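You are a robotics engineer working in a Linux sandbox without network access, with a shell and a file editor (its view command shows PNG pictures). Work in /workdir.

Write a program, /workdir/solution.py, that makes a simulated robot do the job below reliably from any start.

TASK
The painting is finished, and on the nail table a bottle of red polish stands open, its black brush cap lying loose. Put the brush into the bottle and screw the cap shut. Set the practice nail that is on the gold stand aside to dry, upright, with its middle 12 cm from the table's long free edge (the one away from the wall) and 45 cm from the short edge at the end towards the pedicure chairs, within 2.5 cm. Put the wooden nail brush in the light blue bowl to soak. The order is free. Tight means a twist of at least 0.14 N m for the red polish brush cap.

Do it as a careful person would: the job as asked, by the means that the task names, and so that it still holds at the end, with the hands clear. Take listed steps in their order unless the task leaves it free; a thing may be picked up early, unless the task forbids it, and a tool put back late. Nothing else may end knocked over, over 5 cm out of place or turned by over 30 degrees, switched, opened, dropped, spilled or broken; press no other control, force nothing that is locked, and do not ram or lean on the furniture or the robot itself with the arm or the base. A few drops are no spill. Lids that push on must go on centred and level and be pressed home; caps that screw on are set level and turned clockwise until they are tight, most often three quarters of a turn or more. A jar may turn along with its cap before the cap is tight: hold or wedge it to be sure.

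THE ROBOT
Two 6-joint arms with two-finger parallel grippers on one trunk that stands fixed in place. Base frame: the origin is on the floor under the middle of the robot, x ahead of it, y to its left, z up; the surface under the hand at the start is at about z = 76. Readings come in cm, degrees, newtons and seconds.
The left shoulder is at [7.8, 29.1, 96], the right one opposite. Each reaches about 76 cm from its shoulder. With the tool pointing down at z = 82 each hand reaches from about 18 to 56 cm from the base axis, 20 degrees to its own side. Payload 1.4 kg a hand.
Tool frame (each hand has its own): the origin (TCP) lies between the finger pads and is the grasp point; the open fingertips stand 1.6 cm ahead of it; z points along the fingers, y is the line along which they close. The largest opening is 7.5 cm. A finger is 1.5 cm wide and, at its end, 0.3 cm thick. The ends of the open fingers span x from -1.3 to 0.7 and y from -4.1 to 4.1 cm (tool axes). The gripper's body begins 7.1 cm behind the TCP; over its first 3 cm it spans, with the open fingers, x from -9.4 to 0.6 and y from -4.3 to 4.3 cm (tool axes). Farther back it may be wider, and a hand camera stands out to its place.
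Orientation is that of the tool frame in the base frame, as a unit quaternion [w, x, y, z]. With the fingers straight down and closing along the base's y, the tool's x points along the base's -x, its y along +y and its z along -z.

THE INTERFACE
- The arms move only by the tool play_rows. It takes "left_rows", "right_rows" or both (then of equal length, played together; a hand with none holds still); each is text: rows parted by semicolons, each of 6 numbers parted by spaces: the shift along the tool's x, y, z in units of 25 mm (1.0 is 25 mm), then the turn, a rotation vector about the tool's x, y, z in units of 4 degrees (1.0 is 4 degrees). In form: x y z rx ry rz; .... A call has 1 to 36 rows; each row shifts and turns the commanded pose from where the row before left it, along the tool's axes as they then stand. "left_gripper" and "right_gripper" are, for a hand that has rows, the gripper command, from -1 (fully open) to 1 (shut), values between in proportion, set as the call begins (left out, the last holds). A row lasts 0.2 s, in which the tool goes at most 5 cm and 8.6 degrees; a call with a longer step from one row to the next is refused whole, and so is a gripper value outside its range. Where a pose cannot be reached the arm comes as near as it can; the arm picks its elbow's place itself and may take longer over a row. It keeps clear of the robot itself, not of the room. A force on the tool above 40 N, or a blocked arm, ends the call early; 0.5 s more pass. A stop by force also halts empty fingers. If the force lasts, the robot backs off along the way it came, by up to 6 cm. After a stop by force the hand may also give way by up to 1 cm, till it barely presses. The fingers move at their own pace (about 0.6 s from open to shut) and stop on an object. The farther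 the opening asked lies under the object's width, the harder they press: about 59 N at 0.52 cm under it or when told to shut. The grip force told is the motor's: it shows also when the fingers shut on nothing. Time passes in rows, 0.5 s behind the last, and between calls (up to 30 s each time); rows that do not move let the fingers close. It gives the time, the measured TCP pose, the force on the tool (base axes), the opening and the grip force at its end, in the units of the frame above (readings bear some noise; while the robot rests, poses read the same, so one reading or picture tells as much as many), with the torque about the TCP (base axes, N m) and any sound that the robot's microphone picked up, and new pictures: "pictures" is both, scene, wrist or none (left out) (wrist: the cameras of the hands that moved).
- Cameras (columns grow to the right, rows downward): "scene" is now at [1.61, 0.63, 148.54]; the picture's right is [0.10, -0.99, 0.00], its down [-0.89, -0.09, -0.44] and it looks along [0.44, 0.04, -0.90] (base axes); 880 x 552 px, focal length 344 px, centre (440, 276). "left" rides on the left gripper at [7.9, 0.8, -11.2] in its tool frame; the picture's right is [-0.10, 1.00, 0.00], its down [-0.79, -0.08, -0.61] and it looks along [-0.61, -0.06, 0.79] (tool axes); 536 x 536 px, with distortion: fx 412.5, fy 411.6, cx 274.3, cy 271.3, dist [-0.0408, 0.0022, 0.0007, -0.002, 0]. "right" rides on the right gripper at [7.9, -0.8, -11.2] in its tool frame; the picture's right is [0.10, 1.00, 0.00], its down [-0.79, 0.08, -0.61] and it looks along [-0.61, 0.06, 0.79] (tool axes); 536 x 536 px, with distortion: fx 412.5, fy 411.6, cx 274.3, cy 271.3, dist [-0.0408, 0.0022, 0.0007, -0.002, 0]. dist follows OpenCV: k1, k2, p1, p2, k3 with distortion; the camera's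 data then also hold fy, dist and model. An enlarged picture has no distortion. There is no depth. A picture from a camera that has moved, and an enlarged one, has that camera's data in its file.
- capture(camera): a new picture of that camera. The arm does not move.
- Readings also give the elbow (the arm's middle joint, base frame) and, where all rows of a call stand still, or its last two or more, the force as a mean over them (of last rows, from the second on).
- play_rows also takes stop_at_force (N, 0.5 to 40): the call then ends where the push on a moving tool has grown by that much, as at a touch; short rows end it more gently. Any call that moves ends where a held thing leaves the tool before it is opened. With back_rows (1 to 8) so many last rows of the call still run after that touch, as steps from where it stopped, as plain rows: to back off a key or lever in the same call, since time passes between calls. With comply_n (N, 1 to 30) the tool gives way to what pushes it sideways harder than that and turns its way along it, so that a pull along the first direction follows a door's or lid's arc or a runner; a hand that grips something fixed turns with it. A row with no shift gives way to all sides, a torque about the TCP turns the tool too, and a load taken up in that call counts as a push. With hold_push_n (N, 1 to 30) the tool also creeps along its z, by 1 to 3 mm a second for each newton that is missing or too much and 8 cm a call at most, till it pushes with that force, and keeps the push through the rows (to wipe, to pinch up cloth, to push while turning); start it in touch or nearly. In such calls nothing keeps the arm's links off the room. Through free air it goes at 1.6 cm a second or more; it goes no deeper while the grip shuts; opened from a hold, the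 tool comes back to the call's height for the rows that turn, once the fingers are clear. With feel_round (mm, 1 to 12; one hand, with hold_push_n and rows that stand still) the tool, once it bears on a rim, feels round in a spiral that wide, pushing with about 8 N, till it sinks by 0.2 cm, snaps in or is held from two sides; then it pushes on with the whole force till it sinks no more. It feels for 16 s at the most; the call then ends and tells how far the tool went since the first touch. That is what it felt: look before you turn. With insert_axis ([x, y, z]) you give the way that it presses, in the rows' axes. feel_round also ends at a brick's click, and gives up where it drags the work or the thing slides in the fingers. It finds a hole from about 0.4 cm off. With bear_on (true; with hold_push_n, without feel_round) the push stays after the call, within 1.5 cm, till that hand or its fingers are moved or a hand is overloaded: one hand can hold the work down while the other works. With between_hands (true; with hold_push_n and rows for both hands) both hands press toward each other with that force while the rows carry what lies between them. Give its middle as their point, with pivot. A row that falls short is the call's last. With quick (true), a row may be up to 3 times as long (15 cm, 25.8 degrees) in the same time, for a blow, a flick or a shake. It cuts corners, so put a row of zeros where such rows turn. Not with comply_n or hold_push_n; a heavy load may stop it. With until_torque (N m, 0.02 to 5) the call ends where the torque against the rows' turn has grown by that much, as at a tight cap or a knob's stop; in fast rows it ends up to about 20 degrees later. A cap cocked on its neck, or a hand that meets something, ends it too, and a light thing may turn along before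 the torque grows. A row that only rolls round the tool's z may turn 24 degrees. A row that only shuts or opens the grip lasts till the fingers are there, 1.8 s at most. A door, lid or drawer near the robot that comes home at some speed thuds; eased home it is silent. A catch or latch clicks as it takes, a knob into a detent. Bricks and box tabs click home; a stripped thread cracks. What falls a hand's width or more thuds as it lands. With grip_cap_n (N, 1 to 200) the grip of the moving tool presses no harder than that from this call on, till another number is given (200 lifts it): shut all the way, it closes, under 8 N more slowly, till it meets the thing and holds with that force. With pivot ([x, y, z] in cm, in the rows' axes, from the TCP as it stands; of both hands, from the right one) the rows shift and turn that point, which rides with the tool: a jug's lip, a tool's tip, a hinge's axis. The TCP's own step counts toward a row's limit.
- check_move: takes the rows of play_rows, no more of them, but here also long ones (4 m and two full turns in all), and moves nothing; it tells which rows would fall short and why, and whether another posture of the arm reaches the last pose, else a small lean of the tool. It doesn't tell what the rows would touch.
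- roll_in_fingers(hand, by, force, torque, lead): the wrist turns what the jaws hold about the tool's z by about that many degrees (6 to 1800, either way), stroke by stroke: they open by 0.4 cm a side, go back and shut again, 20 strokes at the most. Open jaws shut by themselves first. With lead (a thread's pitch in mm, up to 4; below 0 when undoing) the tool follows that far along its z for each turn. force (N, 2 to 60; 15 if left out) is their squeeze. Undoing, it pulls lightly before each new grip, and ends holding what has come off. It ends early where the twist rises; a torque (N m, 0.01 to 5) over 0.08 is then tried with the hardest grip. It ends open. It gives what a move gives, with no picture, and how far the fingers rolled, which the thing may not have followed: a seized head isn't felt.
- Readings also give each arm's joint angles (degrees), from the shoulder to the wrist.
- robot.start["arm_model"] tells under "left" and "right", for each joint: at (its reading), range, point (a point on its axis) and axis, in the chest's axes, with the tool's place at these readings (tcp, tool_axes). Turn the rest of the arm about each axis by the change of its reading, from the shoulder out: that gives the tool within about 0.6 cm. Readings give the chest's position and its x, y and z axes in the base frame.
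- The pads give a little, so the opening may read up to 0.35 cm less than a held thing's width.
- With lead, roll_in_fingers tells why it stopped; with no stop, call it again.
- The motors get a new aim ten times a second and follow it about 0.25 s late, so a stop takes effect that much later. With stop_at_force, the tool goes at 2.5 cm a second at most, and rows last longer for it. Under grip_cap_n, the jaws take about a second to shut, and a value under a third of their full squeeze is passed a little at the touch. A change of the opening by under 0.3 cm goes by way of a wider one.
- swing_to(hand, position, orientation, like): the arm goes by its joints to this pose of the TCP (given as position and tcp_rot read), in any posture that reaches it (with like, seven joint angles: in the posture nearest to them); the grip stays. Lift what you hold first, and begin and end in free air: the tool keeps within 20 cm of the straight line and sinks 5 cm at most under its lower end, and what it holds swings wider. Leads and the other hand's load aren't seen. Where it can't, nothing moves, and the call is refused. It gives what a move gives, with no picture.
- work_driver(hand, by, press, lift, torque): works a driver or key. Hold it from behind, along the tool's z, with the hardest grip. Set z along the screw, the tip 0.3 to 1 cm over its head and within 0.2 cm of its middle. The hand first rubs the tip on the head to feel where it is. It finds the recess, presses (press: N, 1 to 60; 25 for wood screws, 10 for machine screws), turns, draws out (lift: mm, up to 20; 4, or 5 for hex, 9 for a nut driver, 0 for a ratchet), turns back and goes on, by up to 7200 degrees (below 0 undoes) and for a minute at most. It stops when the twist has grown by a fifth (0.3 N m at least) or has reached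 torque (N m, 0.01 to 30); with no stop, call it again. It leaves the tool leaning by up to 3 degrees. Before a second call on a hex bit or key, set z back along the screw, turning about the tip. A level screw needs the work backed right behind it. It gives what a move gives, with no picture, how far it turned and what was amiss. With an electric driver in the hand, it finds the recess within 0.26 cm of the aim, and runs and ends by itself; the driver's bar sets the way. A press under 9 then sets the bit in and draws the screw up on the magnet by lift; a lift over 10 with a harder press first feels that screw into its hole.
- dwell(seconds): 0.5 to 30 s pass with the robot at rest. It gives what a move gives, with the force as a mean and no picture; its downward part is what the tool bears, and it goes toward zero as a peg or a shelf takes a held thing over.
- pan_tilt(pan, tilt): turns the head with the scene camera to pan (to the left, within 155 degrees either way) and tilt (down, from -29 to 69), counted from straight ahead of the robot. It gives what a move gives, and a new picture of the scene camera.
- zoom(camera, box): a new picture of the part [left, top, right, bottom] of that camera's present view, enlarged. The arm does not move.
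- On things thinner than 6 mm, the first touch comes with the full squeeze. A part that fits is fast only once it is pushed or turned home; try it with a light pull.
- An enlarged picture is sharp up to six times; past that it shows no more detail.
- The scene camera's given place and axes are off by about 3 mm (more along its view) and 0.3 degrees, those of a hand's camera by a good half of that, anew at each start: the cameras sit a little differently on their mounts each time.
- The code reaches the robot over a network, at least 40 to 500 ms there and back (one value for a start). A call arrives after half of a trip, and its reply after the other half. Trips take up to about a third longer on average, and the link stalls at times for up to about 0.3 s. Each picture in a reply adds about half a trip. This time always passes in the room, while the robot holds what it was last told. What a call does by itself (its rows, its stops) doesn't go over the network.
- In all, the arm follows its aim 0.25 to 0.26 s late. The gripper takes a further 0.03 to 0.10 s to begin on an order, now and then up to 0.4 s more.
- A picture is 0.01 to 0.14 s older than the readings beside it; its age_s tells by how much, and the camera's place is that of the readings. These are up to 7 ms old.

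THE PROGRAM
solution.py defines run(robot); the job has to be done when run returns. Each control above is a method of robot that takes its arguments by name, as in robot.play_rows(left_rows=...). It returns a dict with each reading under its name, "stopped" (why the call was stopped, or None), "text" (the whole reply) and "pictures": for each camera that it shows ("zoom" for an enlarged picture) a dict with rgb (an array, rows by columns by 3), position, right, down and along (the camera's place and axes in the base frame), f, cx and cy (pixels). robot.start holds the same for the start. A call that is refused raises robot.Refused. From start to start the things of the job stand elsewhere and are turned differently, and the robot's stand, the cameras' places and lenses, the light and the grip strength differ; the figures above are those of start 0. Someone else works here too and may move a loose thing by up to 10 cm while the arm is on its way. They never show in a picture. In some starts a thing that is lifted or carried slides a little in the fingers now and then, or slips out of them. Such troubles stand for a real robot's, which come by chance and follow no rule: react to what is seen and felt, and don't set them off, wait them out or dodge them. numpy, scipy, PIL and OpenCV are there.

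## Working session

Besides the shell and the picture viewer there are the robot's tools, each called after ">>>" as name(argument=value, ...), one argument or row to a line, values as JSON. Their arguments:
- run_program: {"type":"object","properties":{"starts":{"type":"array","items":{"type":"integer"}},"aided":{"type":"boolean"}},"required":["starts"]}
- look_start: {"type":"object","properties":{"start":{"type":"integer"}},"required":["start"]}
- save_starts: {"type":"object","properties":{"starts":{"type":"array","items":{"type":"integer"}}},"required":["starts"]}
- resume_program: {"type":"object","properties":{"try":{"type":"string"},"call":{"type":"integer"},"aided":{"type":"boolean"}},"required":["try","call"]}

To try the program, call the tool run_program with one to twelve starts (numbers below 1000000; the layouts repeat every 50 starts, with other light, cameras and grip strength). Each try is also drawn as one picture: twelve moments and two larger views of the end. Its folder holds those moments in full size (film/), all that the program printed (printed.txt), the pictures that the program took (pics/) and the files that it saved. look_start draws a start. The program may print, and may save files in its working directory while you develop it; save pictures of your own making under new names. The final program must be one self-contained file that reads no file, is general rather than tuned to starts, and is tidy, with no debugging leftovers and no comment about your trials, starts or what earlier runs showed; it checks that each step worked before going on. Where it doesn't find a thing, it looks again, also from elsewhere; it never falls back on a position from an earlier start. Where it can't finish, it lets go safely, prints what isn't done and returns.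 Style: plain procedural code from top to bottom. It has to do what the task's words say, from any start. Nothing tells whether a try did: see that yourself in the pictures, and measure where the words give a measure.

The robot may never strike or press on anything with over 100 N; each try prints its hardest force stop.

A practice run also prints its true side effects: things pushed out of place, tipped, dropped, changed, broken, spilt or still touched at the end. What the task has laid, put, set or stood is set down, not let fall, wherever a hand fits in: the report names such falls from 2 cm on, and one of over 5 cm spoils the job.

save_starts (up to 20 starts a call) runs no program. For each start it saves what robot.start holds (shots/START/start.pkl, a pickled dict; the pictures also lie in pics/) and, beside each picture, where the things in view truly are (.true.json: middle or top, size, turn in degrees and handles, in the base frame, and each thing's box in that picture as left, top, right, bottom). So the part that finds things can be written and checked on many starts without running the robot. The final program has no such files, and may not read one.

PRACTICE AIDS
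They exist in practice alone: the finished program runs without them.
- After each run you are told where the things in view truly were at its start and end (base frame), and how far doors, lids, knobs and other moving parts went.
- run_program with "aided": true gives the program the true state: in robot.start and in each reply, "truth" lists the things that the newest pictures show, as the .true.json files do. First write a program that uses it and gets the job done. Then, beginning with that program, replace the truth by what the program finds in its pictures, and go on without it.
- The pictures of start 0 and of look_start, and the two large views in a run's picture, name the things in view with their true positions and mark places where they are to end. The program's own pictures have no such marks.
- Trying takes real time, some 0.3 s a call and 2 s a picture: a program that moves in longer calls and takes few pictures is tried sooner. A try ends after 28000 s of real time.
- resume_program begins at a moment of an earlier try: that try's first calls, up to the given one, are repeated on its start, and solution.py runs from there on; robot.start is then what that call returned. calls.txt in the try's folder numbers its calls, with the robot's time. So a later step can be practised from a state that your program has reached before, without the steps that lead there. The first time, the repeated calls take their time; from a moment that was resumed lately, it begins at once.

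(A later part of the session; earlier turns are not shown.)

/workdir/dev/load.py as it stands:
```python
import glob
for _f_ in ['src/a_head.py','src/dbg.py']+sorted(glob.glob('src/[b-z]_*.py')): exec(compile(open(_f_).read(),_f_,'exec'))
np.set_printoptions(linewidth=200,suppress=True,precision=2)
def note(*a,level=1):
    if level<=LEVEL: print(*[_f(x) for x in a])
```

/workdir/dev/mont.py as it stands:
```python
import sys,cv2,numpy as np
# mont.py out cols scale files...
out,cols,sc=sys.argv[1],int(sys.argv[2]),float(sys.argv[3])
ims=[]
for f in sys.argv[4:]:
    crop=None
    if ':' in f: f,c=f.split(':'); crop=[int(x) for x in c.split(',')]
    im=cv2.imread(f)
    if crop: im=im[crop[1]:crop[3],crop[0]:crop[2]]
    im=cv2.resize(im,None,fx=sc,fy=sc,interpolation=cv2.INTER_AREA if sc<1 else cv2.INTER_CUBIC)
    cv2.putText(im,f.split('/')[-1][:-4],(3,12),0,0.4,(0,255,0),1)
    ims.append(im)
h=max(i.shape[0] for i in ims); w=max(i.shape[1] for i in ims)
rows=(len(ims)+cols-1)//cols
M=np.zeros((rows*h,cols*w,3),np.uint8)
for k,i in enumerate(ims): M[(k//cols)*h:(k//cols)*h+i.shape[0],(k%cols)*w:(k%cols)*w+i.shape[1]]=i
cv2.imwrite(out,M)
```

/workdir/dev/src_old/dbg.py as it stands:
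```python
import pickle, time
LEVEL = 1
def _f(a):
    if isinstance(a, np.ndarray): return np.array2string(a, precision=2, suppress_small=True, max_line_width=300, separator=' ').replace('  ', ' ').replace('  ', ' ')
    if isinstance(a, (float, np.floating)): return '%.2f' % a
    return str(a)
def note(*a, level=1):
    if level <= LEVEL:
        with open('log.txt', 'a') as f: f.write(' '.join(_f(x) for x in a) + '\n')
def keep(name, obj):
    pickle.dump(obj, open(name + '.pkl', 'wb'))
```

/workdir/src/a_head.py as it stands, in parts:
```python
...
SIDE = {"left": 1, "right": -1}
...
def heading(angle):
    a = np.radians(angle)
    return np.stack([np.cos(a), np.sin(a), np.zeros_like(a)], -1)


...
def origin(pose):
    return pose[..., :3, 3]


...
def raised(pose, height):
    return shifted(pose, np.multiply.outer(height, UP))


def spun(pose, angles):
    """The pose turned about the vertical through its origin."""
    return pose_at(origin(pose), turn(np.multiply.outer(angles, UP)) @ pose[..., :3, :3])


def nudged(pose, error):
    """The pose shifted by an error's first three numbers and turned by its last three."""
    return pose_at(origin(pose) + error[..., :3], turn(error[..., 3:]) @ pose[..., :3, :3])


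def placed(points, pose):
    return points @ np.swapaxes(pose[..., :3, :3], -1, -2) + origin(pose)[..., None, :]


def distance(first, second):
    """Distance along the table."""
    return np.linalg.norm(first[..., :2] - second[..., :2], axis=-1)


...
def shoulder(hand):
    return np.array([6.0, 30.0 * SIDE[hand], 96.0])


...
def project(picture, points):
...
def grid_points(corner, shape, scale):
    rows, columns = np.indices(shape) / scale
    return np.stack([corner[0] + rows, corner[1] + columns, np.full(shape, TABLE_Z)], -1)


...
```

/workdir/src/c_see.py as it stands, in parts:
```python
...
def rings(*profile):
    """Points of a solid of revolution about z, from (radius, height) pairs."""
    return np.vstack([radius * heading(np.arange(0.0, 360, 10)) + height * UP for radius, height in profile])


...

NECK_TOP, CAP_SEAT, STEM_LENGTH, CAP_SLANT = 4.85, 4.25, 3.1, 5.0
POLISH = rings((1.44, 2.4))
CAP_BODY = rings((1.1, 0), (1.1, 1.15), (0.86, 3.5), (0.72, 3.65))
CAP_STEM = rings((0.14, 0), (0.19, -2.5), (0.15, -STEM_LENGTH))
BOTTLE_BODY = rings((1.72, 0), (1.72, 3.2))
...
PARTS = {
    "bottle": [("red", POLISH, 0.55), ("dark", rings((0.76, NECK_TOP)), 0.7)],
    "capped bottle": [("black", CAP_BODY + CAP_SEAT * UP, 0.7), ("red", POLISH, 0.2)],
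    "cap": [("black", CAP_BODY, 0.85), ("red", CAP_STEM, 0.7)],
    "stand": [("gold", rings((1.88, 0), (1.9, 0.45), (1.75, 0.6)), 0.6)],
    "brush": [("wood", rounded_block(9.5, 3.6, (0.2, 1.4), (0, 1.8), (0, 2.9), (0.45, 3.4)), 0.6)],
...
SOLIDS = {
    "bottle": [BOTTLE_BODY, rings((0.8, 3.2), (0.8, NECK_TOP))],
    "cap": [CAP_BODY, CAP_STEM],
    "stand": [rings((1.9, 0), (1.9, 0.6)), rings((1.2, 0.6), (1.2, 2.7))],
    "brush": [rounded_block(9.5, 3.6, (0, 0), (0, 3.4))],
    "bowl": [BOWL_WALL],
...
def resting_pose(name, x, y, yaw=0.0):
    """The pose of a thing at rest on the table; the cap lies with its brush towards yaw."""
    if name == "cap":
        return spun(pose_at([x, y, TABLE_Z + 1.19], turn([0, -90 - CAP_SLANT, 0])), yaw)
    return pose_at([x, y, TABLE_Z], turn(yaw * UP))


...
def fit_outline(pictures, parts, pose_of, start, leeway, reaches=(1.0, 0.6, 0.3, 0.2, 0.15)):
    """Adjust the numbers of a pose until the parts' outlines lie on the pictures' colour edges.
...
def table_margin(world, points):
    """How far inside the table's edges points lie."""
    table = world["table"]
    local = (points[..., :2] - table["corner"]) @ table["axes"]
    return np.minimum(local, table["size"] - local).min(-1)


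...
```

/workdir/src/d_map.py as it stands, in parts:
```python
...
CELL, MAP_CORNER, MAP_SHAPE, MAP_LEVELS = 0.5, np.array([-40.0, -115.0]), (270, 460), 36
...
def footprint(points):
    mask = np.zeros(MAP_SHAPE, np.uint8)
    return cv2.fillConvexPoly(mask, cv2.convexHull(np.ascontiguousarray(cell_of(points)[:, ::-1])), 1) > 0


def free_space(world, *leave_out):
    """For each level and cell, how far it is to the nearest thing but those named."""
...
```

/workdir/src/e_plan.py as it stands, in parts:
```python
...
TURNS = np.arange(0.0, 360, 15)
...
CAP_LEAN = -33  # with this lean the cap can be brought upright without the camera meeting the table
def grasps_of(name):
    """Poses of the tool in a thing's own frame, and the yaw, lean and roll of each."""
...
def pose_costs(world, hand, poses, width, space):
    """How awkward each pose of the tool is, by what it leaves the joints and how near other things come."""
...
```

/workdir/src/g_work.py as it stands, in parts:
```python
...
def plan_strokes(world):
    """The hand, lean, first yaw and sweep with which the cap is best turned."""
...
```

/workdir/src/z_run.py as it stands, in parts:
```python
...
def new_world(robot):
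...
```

```bash
cd /workdir && python3 dev/tab2.py; cat dev/tab2.py; cat shots/0/pics/000_scene.true.json | head -c 3500
```

```text
 0 tab 65.5, -2.5    0 | bot 37.4,  3.0  -71 | cap 44.6, -2.1    3 | gold 60.5,-12.4    7 | br 57.6, 18.0  130 | bowl 45.2,-13.1 -115 |  [14.0, 13.6, 5.6] [9.5, 3.6, 3.4]
 1 tab 70.5, -7.5    0 | bot 62.4, 10.9 -159 | cap 50.3,-10.1    0 | gold 58.3,-10.1   89 | br 69.9, 18.5  -20 | bowl 51.5,-28.6   16 |  [14.0, 13.6, 5.6] [9.5, 3.6, 3.4]
 2 tab 60.5, -7.5    0 | bot 49.2,  1.9  147 | cap 40.3,-10.1    0 | gold 61.5, -0.4  -43 | br 57.7, 14.5  -51 | bowl 40.8,-26.8  148 |  [14.0, 13.6, 5.6] [9.5, 3.6, 3.4]
 3 tab 70.5,-12.5    0 | bot 64.9,  0.7  -19 | cap 50.3,-15.1    0 | gold 61.5,-23.1   98 | br 68.1, 12.7  -91 | bowl 47.7,-38.1   21 |  [14.0, 13.6, 5.6] [9.5, 3.6, 3.4]
 4 tab 65.5, -7.5    0 | bot 47.0, 18.9  -62 | cap 45.3,-10.1    0 | gold 55.1, -4.6   89 | br 59.3, 26.5  113 | bowl 43.1,-23.0   28 |  [14.0, 13.6, 5.6] [9.5, 3.6, 3.4]
 5 tab 70.5, -7.5    0 | bot 54.9,  0.3  145 | cap 50.3,-10.1    0 | gold 52.3,-15.5 -108 | br 65.8, 21.5  166 | bowl 39.7,-22.6  -80 |  [14.0, 13.6, 5.6] [9.5, 3.6, 3.4]
 6 tab 65.5, -7.5    0 | bot 56.8,  7.6  -80 | cap 45.3,-10.1    0 | gold 52.8, -2.1  -52 | br 65.8, 21.4   53 | bowl 46.4,-20.4   59 |  [14.0, 13.6, 5.6] [9.5, 3.6, 3.4]
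 7 tab 65.5, -7.5    0 | bot 50.7,  9.4  -10 | cap 45.3,-10.1    0 | gold 52.0,-15.4 -176 | br 58.5, 24.3  171 | bowl 42.2,-34.6  -91 |  [14.0, 13.6, 5.6] [9.5, 3.6, 3.4]
 8 tab 70.5, -2.5    0 | bot 52.5, 18.5   43 | cap 50.3, -5.1    0 | gold 59.1, -0.2  -30 | br 67.0, 13.9  -11 | bowl 49.6,-22.9   27 |  [14.0, 13.6, 5.6] [9.5, 3.6, 3.4]
 9 tab 60.5,-12.5    0 | bot 32.6, -6.7 -180 | cap 40.3,-15.1    0 | gold 61.7, -2.5  -70 | br 58.8,  4.3 -166 | bowl 35.3,-24.4 -131 |  [14.0, 13.6, 5.6] [9.5, 3.6, 3.4]
10 tab 60.5, -2.5    0 | bot 38.2,  6.8 -157 | cap 40.3, -5.1    0 | gold 46.5, -6.1   38 | br 64.4,  9.3   14 | bowl 32.0,-15.6  127 |  [14.0, 13.6, 5.6] [9.5, 3.6, 3.4]
11 tab 65.8, 12.7   45 | bot 40.7, 17.9   -7 | cap 53.3, -3.4   45 | gold 56.1,  4.4  132 | br 33.7, 29.5   12 | bowl 60.9,-22.9  -10 |  [14.0, 13.6, 5.6] [9.5, 3.6, 3.4]
12 tab 70.5,-12.5    0 | bot 50.6, -4.5  -13 | cap 50.3,-15.1    0 | gold 64.0,-15.0 -123 | br 61.3,  3.0  -42 | bowl 48.6,-34.2  102 |  [14.0, 13.6, 5.6] [9.5, 3.6, 3.4]
13 tab 65.5, -2.5    0 | bot 38.9,  2.1  -89 | cap 45.3, -5.1    0 | gold 53.8,  4.6 -178 | br 65.8, 22.8  140 | bowl 42.7,-20.9  -55 |  [14.0, 13.6, 5.6] [9.5, 3.6, 3.4]
14 tab 65.5, -7.5    0 | bot 54.6,  4.6   93 | cap 45.0, -8.5    1 | gold 62.9,-16.3    0 | br 65.9, 15.6   50 | bowl 45.6,-18.9 -112 |  [14.0, 13.6, 5.6] [9.5, 3.6, 3.4]
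15 tab 65.5, -7.5    0 | bot 33.2,  7.1   -2 | cap 45.3,-10.1    0 | gold 60.7,-13.1  -66 | br 60.4,  8.3   36 | bowl 40.0,-22.6 -153 |  [14.0, 13.6, 5.6] [9.5, 3.6, 3.4]
16 tab 70.5, -2.5    0 | bot 54.8,  7.3   68 | cap 50.3, -5.1    0 | gold 62.3, -8.1  144 | br 62.2, 33.1    4 | bowl 42.3,-17.1   42 |  [14.0, 13.6, 5.6] [9.5, 3.6, 3.4]
17 tab 70.5, -7.5    0 | bot 43.8, -1.2  -79 | cap 50.3,-10.1    0 | gold 59.4, -7.8  -46 | br 57.1, 18.8   26 | bowl 38.2,-25.8  -92 |  [14.0, 13.6, 5.6] [9.5, 3.6, 3.4]
18 tab 65.5, -7.5    0 | bot 38.8, 14.0 -101 | cap 45.4, -6.1   -1 | gold 54.0, -5.4   58 | br 61.8, 25.5 -121 | bowl 44.1,-18.7 -148 |  [14.0, 13.6, 5.6] [9.5, 3.6, 3.4]
19 tab 41.0,-51.6  -45 | bot 35.2,-38.7  -43 | cap 24.9,-39.1  -45 | gold 29.3,-40.9 -150 | br 60.7,-22.1  -66 | bowl 6.2,-51.1   43 |  [14.0, 13.6, 5.6] [9.5, 3.6, 3.4]
20 tab 41.0,-51.6  -45 | bot 40.7,-24.2 -141 | cap 24.9,-39.2  -45 | gold none | br 57.5,-20.6   83 | bowl 5.8,-50.2 -149 |  [14.0, 13.6, 5.6] [9.5, 3.6, 3.4]
21 tab 65.5, -7.5    0 | bot 40.0,  3.1 -153 | cap 45.3,-10.1    0 | gold 59.1,-12.0   52 | br 67.2,  2.2  -97 | bowl 35.7,-22.1   30 |  [14.0, 13.6, 5.6] [9.5, 3.6, 3.4]
22 tab 65.5, -2.5    0 | bot 41.1, 11.1   80 | cap 45.3, -5.1    0 | gold 57.3, -1.7  166 | br 63.9, 26.8 -158 | bowl 44.6,-18.2 -124 |  [14.0, 13.6, 5.6] [9.5, 3.6, 3.4]
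23 tab 70.5, -2.5    0 | bot 46.3, 15.2  154 | cap 50.3, -5.1    0 | gold 61.3, -4.3  -40 | br 61.6, 32.1   89 | bowl 44.3,-26.1   82 |  [14.0, 13.6, 5.6] [9.5, 3.6, 3.4]
24 tab 70.5, -7.5    0 | bot 58.7, 18.3 -118 | cap 50.3,-10.1    0 | gold 59.9, -5.8  -40 | br 66.7, 12.9  109 | bowl 47.4,-23.0   46 |  [14.0, 13.6, 5.6] [9.5, 3.6, 3.4]
25 tab 60.5, -7.5    0 | bot 34.3,  1.4  -25 | cap 40.3,-10.1    0 | gold 51.5, -7.3  -88 | br 41.1, 13.1   96 | bowl 42.0,-30.2    7 |  [14.0, 13.6, 5.6] [9.5, 3.6, 3.4]
26 tab 70.5, -2.5    0 | bot 44.7, 10.0  -17 | cap 50.3, -5.1    0 | gold 62.5, -0.9   23 | br 55.2, 20.6 -166 | bowl 45.6,-25.3  -78 |  [14.0, 13.6, 5.6] [9.5, 3.6, 3.4]
27 tab 65.5,-12.5    0 | bot 54.4,  0.4  -94 | cap 45.3,-15.1    0 | gold 62.0,-19.1  -59 | br 49.3, 17.7 -178 | bowl 41.2,-25.2  -37 |  [14.0, 13.6, 5.6] [9.5, 3.6, 3.4]
28 tab 60.5,-12.5    0 | bot 33.9, -6.3   85 | cap 40.3,-15.1    0 | gold 55.9,-21.6 -172 | br 63.1, -3.1  -10 | bowl 40.2,-39.6  -28 |  [14.0, 13.6, 5.6] [9.5, 3.6, 3.4]
29 tab 60.5, -7.5    0 | bot 49.5, 12.0   73 | cap 40.3,-10.1    0 | gold 57.0,-15.4   97 | br 48.5, 25.3  -29 | bowl 35.3,-19.6  119 |  [14.0, 13.6, 5.6] [9.5, 3.6, 3.4]
30 tab 65.8, 12.7   45 | bot 35.4, 16.3 -131 | cap 53.3, -3.4   45 | gold 63.5, -0.6   69 | br 50.4, 28.3 -105 | bowl 58.8,-24.5   44 |  [14.0, 13.6, 5.6] [9.5, 3.6, 3.4]
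31 tab 65.8, 12.7   45 | bot 44.1, 15.6  165 | cap 53.3, -3.4   45 | gold 52.6,  5.2  -75 | br 51.3, 21.6   87 | bowl 61.4,-17.8   72 |  [14.0, 13.6, 5.6] [9.5, 3.6, 3.4]
32 tab 65.5, -7.5    0 | bot 48.6, 17.9  -27 | cap 45.3,-10.1    0 | gold 57.9,-12.4  179 | br 56.8, 10.1 -154 | bowl 39.4,-19.6  108 |  [14.0, 13.6, 5.6] [9.5, 3.6, 3.4]
33 tab 65.5,-12.5    0 | bot 35.0, -3.2    4 | cap 45.3,-15.1    0 | gold 56.4,-18.9  180 | br 64.0, 22.4   45 | bowl 34.5,-20.7  -90 |  [14.0, 13.6, 5.6] [9.5, 3.6, 3.4]
34 tab 72.8,  5.6   45 | bot 40.9, 14.0  110 | cap none | gold 64.8, -2.3  127 | br 45.0, 28.1   60 | bowl 61.6,-28.2  -35 |  [14.0, 13.6, 5.6] [9.5, 3.6, 3.4]
35 tab 65.8, 12.7   45 | bot 46.0, 12.9 -169 | cap 53.3, -3.4   45 | gold 56.4,  3.0   49 | br 54.2, 20.7 -115 | bowl 62.6,-22.0 -141 |  [14.0, 13.6, 5.6] [9.5, 3.6, 3.4]
36 tab 65.8, 12.7   45 | bot 43.1,  5.5  100 | cap 53.3, -3.4   45 | gold 63.9,  2.7  179 | br 36.8, 18.6  128 | bowl 63.2,-23.5 -139 |  [14.0, 13.6, 5.6] [9.5, 3.6, 3.4]
37 tab 65.5, -7.5    0 | bot 41.5, 12.3 -103 | cap 45.3,-10.1    0 | gold 51.8, -2.6   80 | br 58.7, 27.0  107 | bowl 40.4,-20.5  -61 |  [14.0, 13.6, 5.6] [9.5, 3.6, 3.4]
38 tab 65.5, -7.5    0 | bot 52.8,  7.0  -28 | cap 45.3,-10.1    0 | gold 55.3, -7.4  -97 | br 53.1, 15.3 -143 | bowl 41.3,-31.4  -12 |  [14.0, 13.6, 5.6] [9.5, 3.6, 3.4]
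39 tab 60.5, -7.5    0 | bot 57.2,  8.5 -136 | cap 40.3,-10.1    0 | gold 56.1,-17.1   66 | br 42.7, 18.6  103 | bowl 34.2,-21.4 -124 |  [14.0, 13.6, 5.6] [9.5, 3.6, 3.4]
import json,pickle,glob
import numpy as np
for s in range(40):
    T={}
    for f in glob.glob(f'shots/{s}/pics/*.true.json'):
        for t in json.load(open(f))['things']: T[t['name']]=t
    o=f'{s:2d} '
    for n,k in [('nail table','tab'),('red polish','bot'),('red polish brush cap','cap'),('practice nail on the gold stand','gold'),('nail brush','br'),('soak bowl','bowl')]:
        t=T.get(n)
        if t is None: o+=k+' none | '; continue
        c=t.get('centre',t.get('top'))
        o+=f"{k} {c[0]:.1f},{c[1]:5.1f} {t['yaw']:4.0f} | "
    print(o, T['soak bowl']['size'], T['nail brush']['size'] if 'nail brush' in T else '')
{"time_s": 0.0, "things": [{"name": "red polish", "centre": [37.4, 3.0, 78.4], "size": [3.4, 3.4, 4.9], "yaw": -71.0, "tilt": 0, "foot_top_z": [76.0, 80.9], "box": [439, 263, 454, 282]}, {"name": "practice nail on the gold stand", "centre": [60.5, -12.4, 77.3], "size": [3.8, 3.8, 2.6], "yaw": 7.0, "tilt": 0, "foot_top_z": [76.0, 78.6]}, {"name": "nail table", "top": [65.5, -2.5, 76.0], "size": [72.0, 140.0], "yaw": 0.0}, {"name": "nail brush", "centre": [57.6, 18.0, 77.7], "size": [9.5, 3.6, 3.4], "yaw": 130.0, "tilt": 0, "foot_top_z": [76.0, 79.4], "box": [381, 183, 413, 210]}, {"name": "soak bowl", "centre": [45.2, -13.1, 78.8], "size": [14.0, 13.6, 5.6], "yaw": -115.0, "tilt": 0, "foot_top_z": [76.0, 81.6], "box": [490, 231, 531, 271]}, {"name": "red polish brush cap", "centre": [44.6, -2.1, 77.1], "size": [2.2, 2.2, 6.8], "yaw": 3.0, "tilt": 95, "foot_top_z": [75.6, 78.7], "box": [457, 245, 471, 254]}, {"name": "pink polish brush cap", "centre": [60.0, 5.0, 80.2], "size": [2.2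, 2.2, 6.8], "yaw": -90.0, "tilt": 0, "foot_top_z": [76.9, 83.6], "box": [443, 176, 452, 192]}, {"name": "pink polish", "centre": [60.0, 5.0, 78.4], "size": [3.4, 3.4, 4.9], "yaw": -90.0, "tilt": 0, "foot_top_z": [76.0, 80.9], "box": [440, 188, 454, 204]}, {"name": "practice nail on the grey stand", "centre": [59.7, -18.5, 77.3], "size": [3.8, 3.8, 2.6], "yaw": 0.0, "tilt": 0, "foot_top_z": [76.0, 78.6]}, {"name": "coral polish brush cap", "centre": [66.0, -2.0, 80.2], "size": [2.2, 2.2, 6.8], "yaw": -70.0, "tilt": 0, "foot_top_z": [76.9, 83.6], "box": [472, 160, 481, 176]}]}
```

View /workdir/start0/pics/000_scene.png

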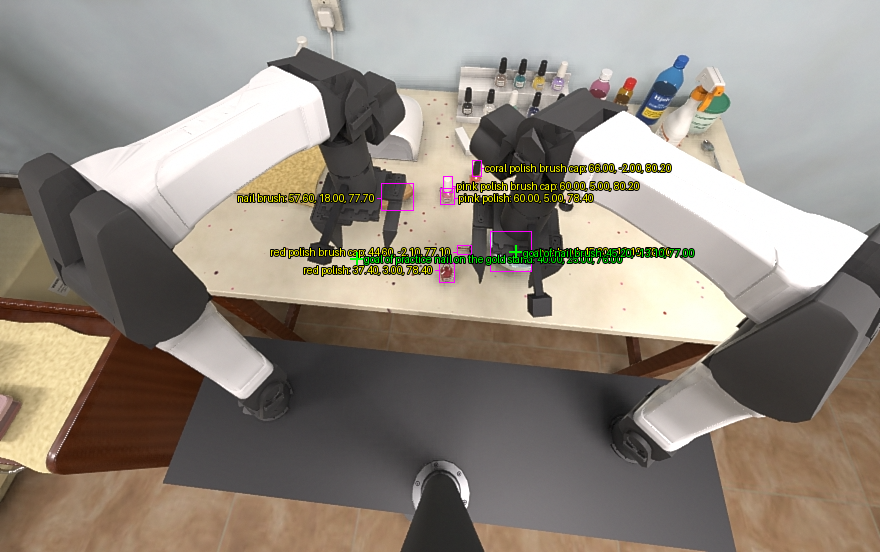

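```bash
cd /workdir && ls runs/02[0-4]_start28/*.pkl; cat > dev/t_cap.py <<'E'
exec(open('dev/load.py').read())
import sys
f=sys.argv[1]
picture,tool,held,truth=pickle.load(open(f,'rb'))
picture['colours']=picture['colours'].astype(np.float32)
print(truth, picture['rgb'].shape, picture['f'])
def pose_of(n): return tool@nudged(np.eye(4),n)@held
numbers, shares = fit_outline([picture], PARTS["cap"], pose_of, np.zeros(6), [0.3, 0.1, 0.2, 1, 8, 1],(1.0, 0.6, 0.3, 0.2, 0.12, 0.08, 0.06))
print(numbers,shares)
im=cv2.resize(picture['rgb'],None,fx=2,fy=2)[...,::-1].copy()
for c,pts,_ in PARTS['cap']:
    h=cv2.convexHull(np.round((project(picture,placed(pts,pose_of(numbers)))+0.5)*2).astype(np.int32))
    cv2.polylines(im,[h],True,(0,255,0),1)
im=(255*(im/255.)**0.6).astype(np.uint8)
cv2.imwrite('pics/a.png',im)
E
python3 dev/t_cap.py $(ls runs/021_start28/cap*.pkl | head -1)
```

```text
runs/020_start28/cap82.pkl
runs/020_start28/hover97.pkl
runs/020_start28/world065.pkl
runs/020_start28/world139.pkl
runs/020_start28/world180.pkl
runs/020_start28/world247.pkl
runs/020_start28/world279.pkl
runs/020_start28/world307.pkl
runs/020_start28/world452.pkl
runs/020_start28/world557.pkl
runs/020_start28/world678.pkl
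runs/020_start28/world739.pkl
runs/021_start28/cap83.pkl
runs/021_start28/w.pkl
runs/021_start28/world065.pkl
[(40.4, -15.1, 80.1, -1.0, 96)] (536, 536, 3) 727.0
[-0.03 -0.05  0.01  0.12 -1.88 -0.09] [[0.34 0.53]]
```

View /workdir/pics/a.png

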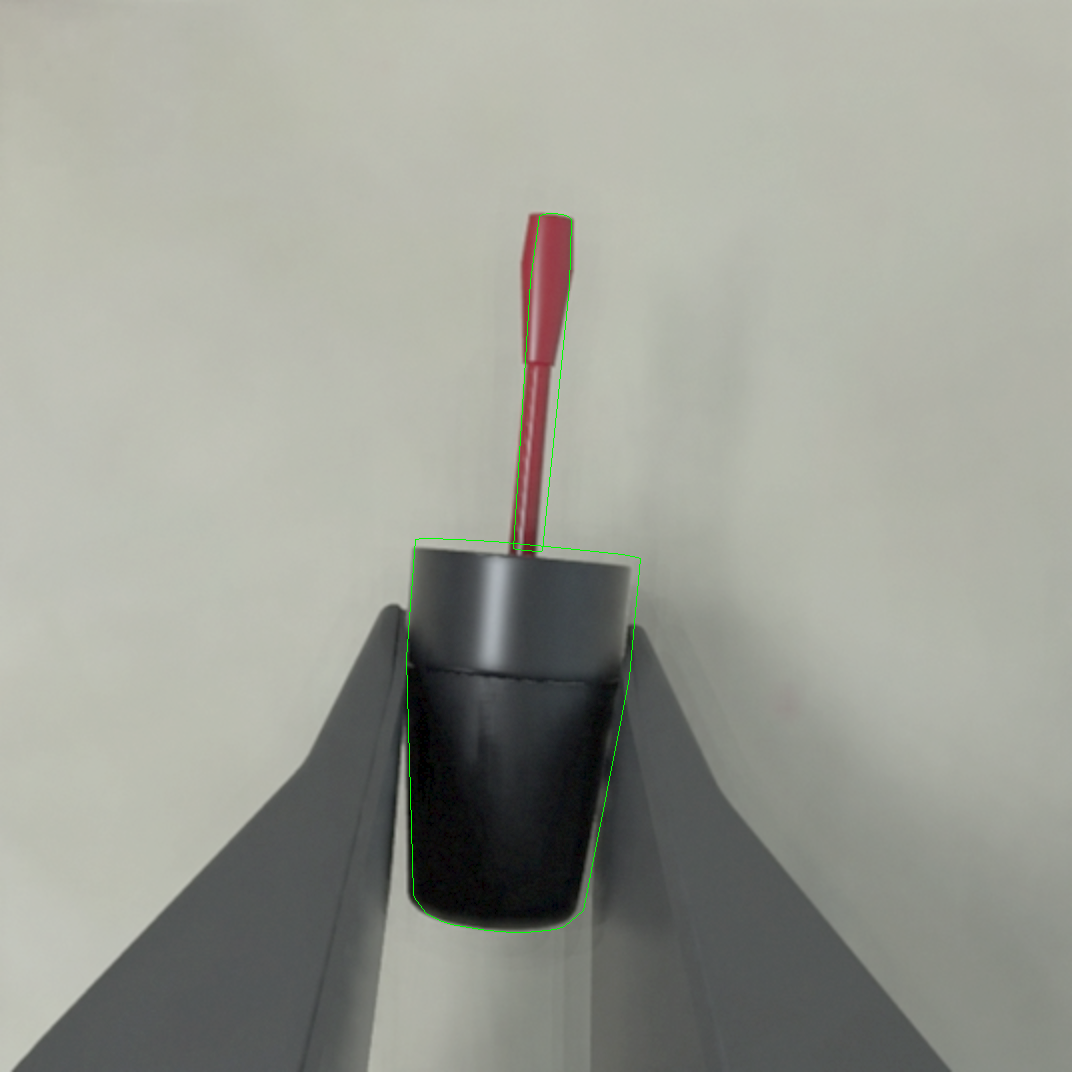

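```bash
cd /workdir && python3 - <<'E'
import re
p='src/c_see.py'; s=open(p).read()
s=s.replace('NECK_TOP, CAP_SEAT, STEM_LENGTH, CAP_SLANT = 4.85, 4.25, 3.1, 5.0','NECK_TOP, CAP_SEAT, STEM_LENGTH, CAP_SLANT = 4.85, 4.25, 3.2, 5.0')
s=s.replace('''CAP_BODY = rings((1.1, 0), (1.1, 1.15), (0.86, 3.5), (0.72, 3.65))
CAP_STEM = rings((0.14, 0), (0.19, -2.5), (0.15, -STEM_LENGTH))''','''CAP_BODY = rings((1.08, 0), (1.08, 1.15), (0.85, 3.45), (0.7, 3.6))
CAP_STEM = rings((0.12, 0), (0.12, -1.8))
CAP_BRISTLES = rings((0.15, -1.8), (0.25, -2.75), (0.2, -STEM_LENGTH))''')
s=s.replace('("red", CAP_STEM, 0.7)]','("red", CAP_BRISTLES, 0.7)]').replace('"cap": [CAP_BODY, CAP_STEM],','"cap": [CAP_BODY, CAP_STEM, CAP_BRISTLES],')
open(p,'w').write(s)
E
sed -i 's/\[0.3, 0.1, 0.2, 1, 8, 1\]/[0.5, 0.3, 0.5, 2, 8, 2]/' dev/t_cap.py; python3 dev/t_cap.py runs/021_start28/cap83.pkl; python3 dev/t_cap.py runs/020_start28/cap82.pkl; cp pics/a.png pics/b.png
cat > dev/t_hov.py <<'E'
exec(open('dev/load.py').read())
import sys
picture,tool,held,seat,truth=pickle.load(open(sys.argv[1],'rb'))
picture['colours']=picture['colours'].astype(np.float32)
print(truth, origin(seat), origin(tool@held), picture['spots'], picture['position'], picture['along'])
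im=cv2.resize(picture['rgb'],None,fx=2,fy=2)[...,::-1].copy()
for pts,pose in [(p[1],tool@held) for p in PARTS['cap']]+[(p,raised(seat,-CAP_SEAT)) for p in SOLIDS['bottle']]:
    h=cv2.convexHull(np.round((project(picture,placed(pts,pose))+0.5)*2).astype(np.int32))
    cv2.polylines(im,[h],True,(0,255,0),1)
cv2.imwrite('pics/a.png',im)
E
python3 dev/t_hov.py runs/020_start28/hover97.pkl; python3 dev/mont.py pics/c.png 2 0.8 pics/b.png pics/a.png
```

```text
[(40.4, -15.1, 80.1, -1.0, 96)] (536, 536, 3) 727.0
[-0.19 -0.1   0.09  0.05 -1.36  0.02] [[0.59 0.92]]
[(40.1, -15.1, 80.0, 1.0, 95)] (536, 536, 3) 727.0
[-0.29 -0.12  0.09  0.47 -1.76 -0.73] [[0.58 0.94]]
[(33.7, -6.3, 84.6, 174.0, 1), (33.9, -6.3, 78.4, 85.0, 0)] [34.02 -6.48 80.25] [33.94 -6.45 84.56] 6 [ 35.97 -20.75  85.32] [-0.16  0.98  0.11]
```

View /workdir/pics/c.png

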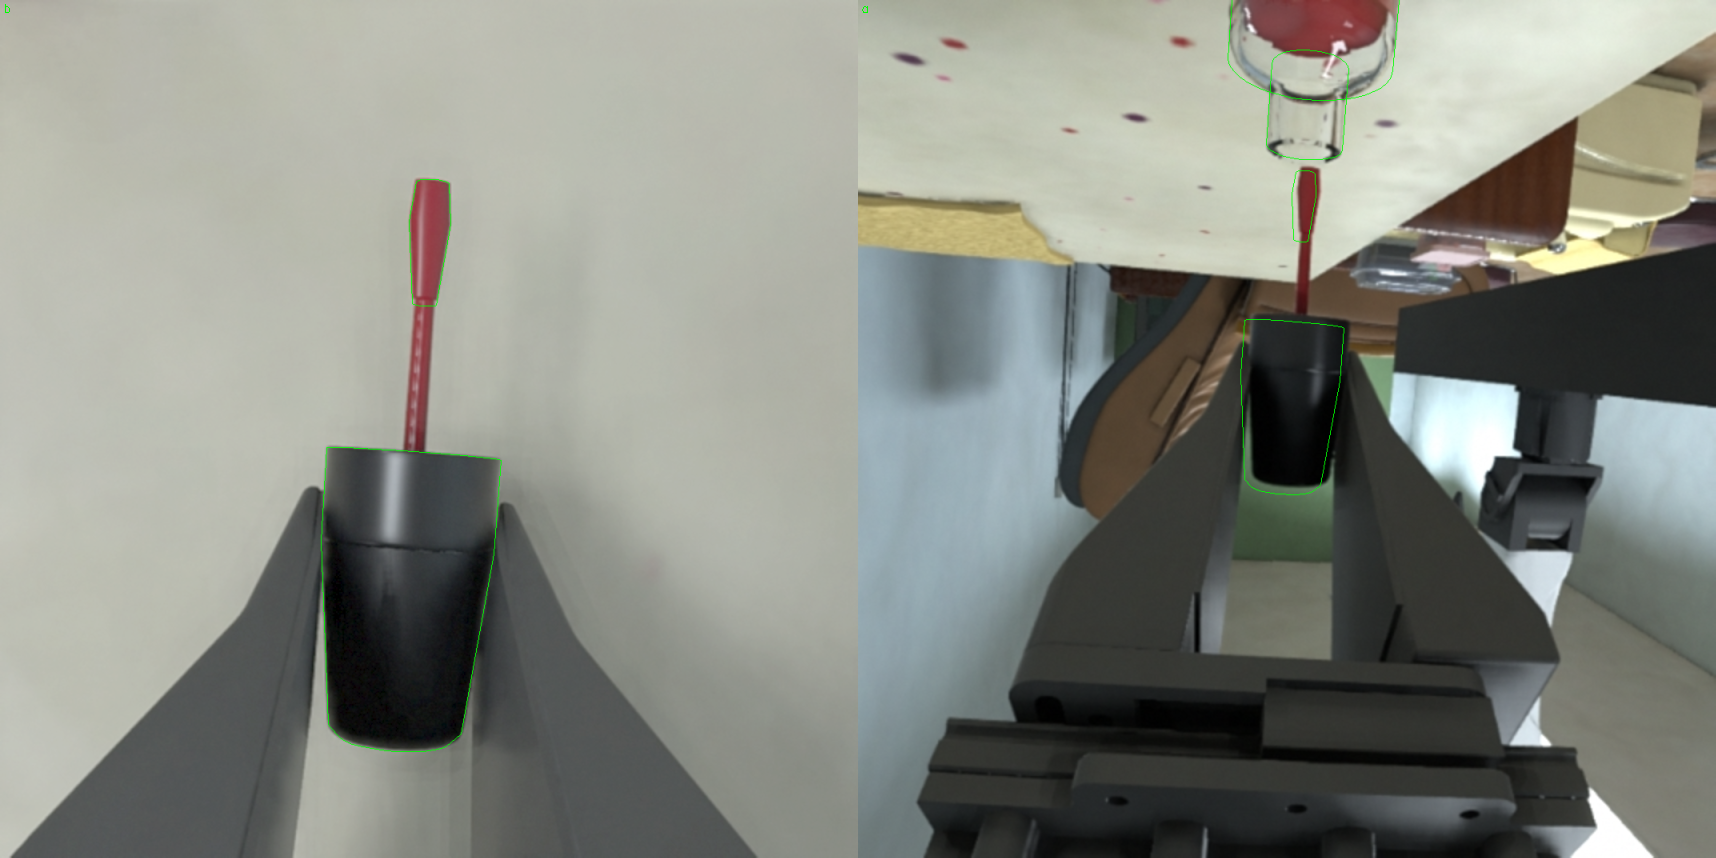

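```bash
cd /workdir && cat > dev/fake.py <<'E'
exec(open('dev/load.py').read())
import json
class R: pass
N2={'red polish':'bottle','red polish brush cap':'cap','practice nail on the gold stand':'stand','nail brush':'brush','soak bowl':'bowl','pink polish':'pink bottle','coral polish':'coral bottle'}
def truths(s):
    T={}
    for f in glob.glob(f'shots/{s}/pics/*.true.json'):
        for t in json.load(open(f))['things']: T[t['name']]=t
    return T
def fake(s):
    r=R(); r.start=pickle.load(open(f'shots/{s}/start.pkl','rb')); w=new_world(r); T=truths(s)
    t=T['nail table']; a=heading(np.array(t['yaw']))[:2]; ax=np.array([a,[a[1],-a[0]]]).T
    w['table']={'corner':np.array(t['top'][:2])-ax@[37.5,72.5],'axes':ax,'size':np.array([75,145.])}
    for n,k in N2.items():
        if n in T: w['things'][k]=np.array([*T[n]['centre'][:2],T[n]['yaw'] if k in('cap','brush') else 0])
    if 'cap' in w['things']: w['things']['cap'][2]+=90
    g=T.get('practice nail on the grey stand')
    if g: w['clutter']=2.8*footprint(rings((2.3,0))+g['centre'])
    w['bare']=(w['clutter']==0)&(table_margin(w,grid_points(MAP_CORNER,MAP_SHAPE,2))>0)
    return w
E
cat > dev/t_reach.py <<'E'
exec(open('dev/fake.py').read())
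LEVEL=0
w0=pickle.load(open('runs/020_start28/world065.pkl','rb')); print(w0['things']['cap'], fake(28)['things']['cap'])
for s in range(40):
    w=fake(s); b=w['things']['bottle']
    grasps,angles=grasps_of('cap'); g=grasps[(angles[:,0]==180)&(angles[:,1]==CAP_LEAN)][0]
    seats=spun(raised(resting_pose('bottle',*b),CAP_SEAT),TURNS); sp=free_space(w,'cap','bottle')
    c=[pose_costs(w,h,seats@g,4.5,sp).min() for h in SIDE]
    w['things']['capped bottle']=w['things'].pop('bottle'); w['things'].pop('cap',0)
    try: p=plan_strokes(w)
    except RuntimeError: p=None
    print(s,[round(float(distance(b,shoulder(h)))) for h in SIDE],np.array(c),p and (p[0],p[1],p[3]))
E
python3 dev/t_reach.py
```

```text
[ 40.38 -15.03  88.92] [ 40.3 -15.1  90. ]
0 [41, 46] [1.58 1.58] ('left', 0, 120)
1 [60, 70] [1.58 2.11] ('left', 40, 90)
2 [52, 54] [1.58 1.58] ('left', 20, 120)
3 [66, 66] [2.35 3.64] ('left', 50, 60)
4 [42, 64] [1.58 1.58] ('left', 0, 120)
5 [57, 58] [1.58 1.58] ('left', 40, 90)
6 [56, 63] [1.58 1.58] ('left', 30, 90)
7 [49, 60] [1.58 1.58] ('left', 10, 120)
8 [48, 67] [1.58 1.58] ('left', 10, 120)
9 [45, 35] [1.58 3.15] ('right', 0, 120)
10 [40, 49] [1.58 1.58] ('left', 0, 120)
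11 [37, 59] [1.58 1.58] ('left', 0, 120)
12 [56, 51] [1.58 1.58] ('right', 20, 120)
13 [43, 46] [1.58 1.58] ('left', 0, 120)
14 [55, 60] [1.58 1.58] ('left', 30, 90)
15 [36, 46] [1.58 1.58] ('left', 0, 120)
16 [54, 61] [1.58 1.58] ('left', 30, 120)
17 [49, 48] [1.58 1.58] ('right', 10, 120)
18 [36, 55] [1.58 1.58] ('left', 0, 120)
19 [75, 30] [ inf 1.74] ('right', 10, 120)
20 [64, 35] [1.58 1.58] ('right', 0, 120)
21 [43, 47] [1.58 1.58] ('left', 10, 120)
22 [40, 54] [1.58 1.58] ('left', 0, 120)
23 [43, 61] [1.58 1.58] ('left', 0, 120)
24 [54, 71] [1.58 3.45] ('left', 30, 90)
25 [40, 42] [1.58 1.58] ('left', 0, 120)
26 [44, 56] [1.58 1.58] ('left', 10, 120)
27 [57, 57] [1.58 1.58] ('left', 40, 90)
28 [46, 37] [1.58 1.58] ('right', 0, 120)
29 [47, 60] [1.58 1.58] ('left', 10, 120)
30 [32, 55] [1.62 1.58] ('left', 0, 120)
31 [41, 59] [1.58 1.58] ('left', 0, 120)
32 [44, 64] [1.58 1.58] ('left', 10, 120)
33 [44, 39] [1.58 2.12] ('right', 0, 120)
34 [38, 56] [1.58 1.58] ('left', 0, 120)
35 [44, 59] [1.58 1.58] ('left', 10, 120)
36 [44, 51] [1.58 1.58] ('left', 10, 120)
37 [40, 55] [1.58 1.58] ('left', 0, 120)
38 [52, 60] [1.63 1.73] ('left', 20, 120)
39 [56, 64] [1.58 1.89] ('left', 30, 90)
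```

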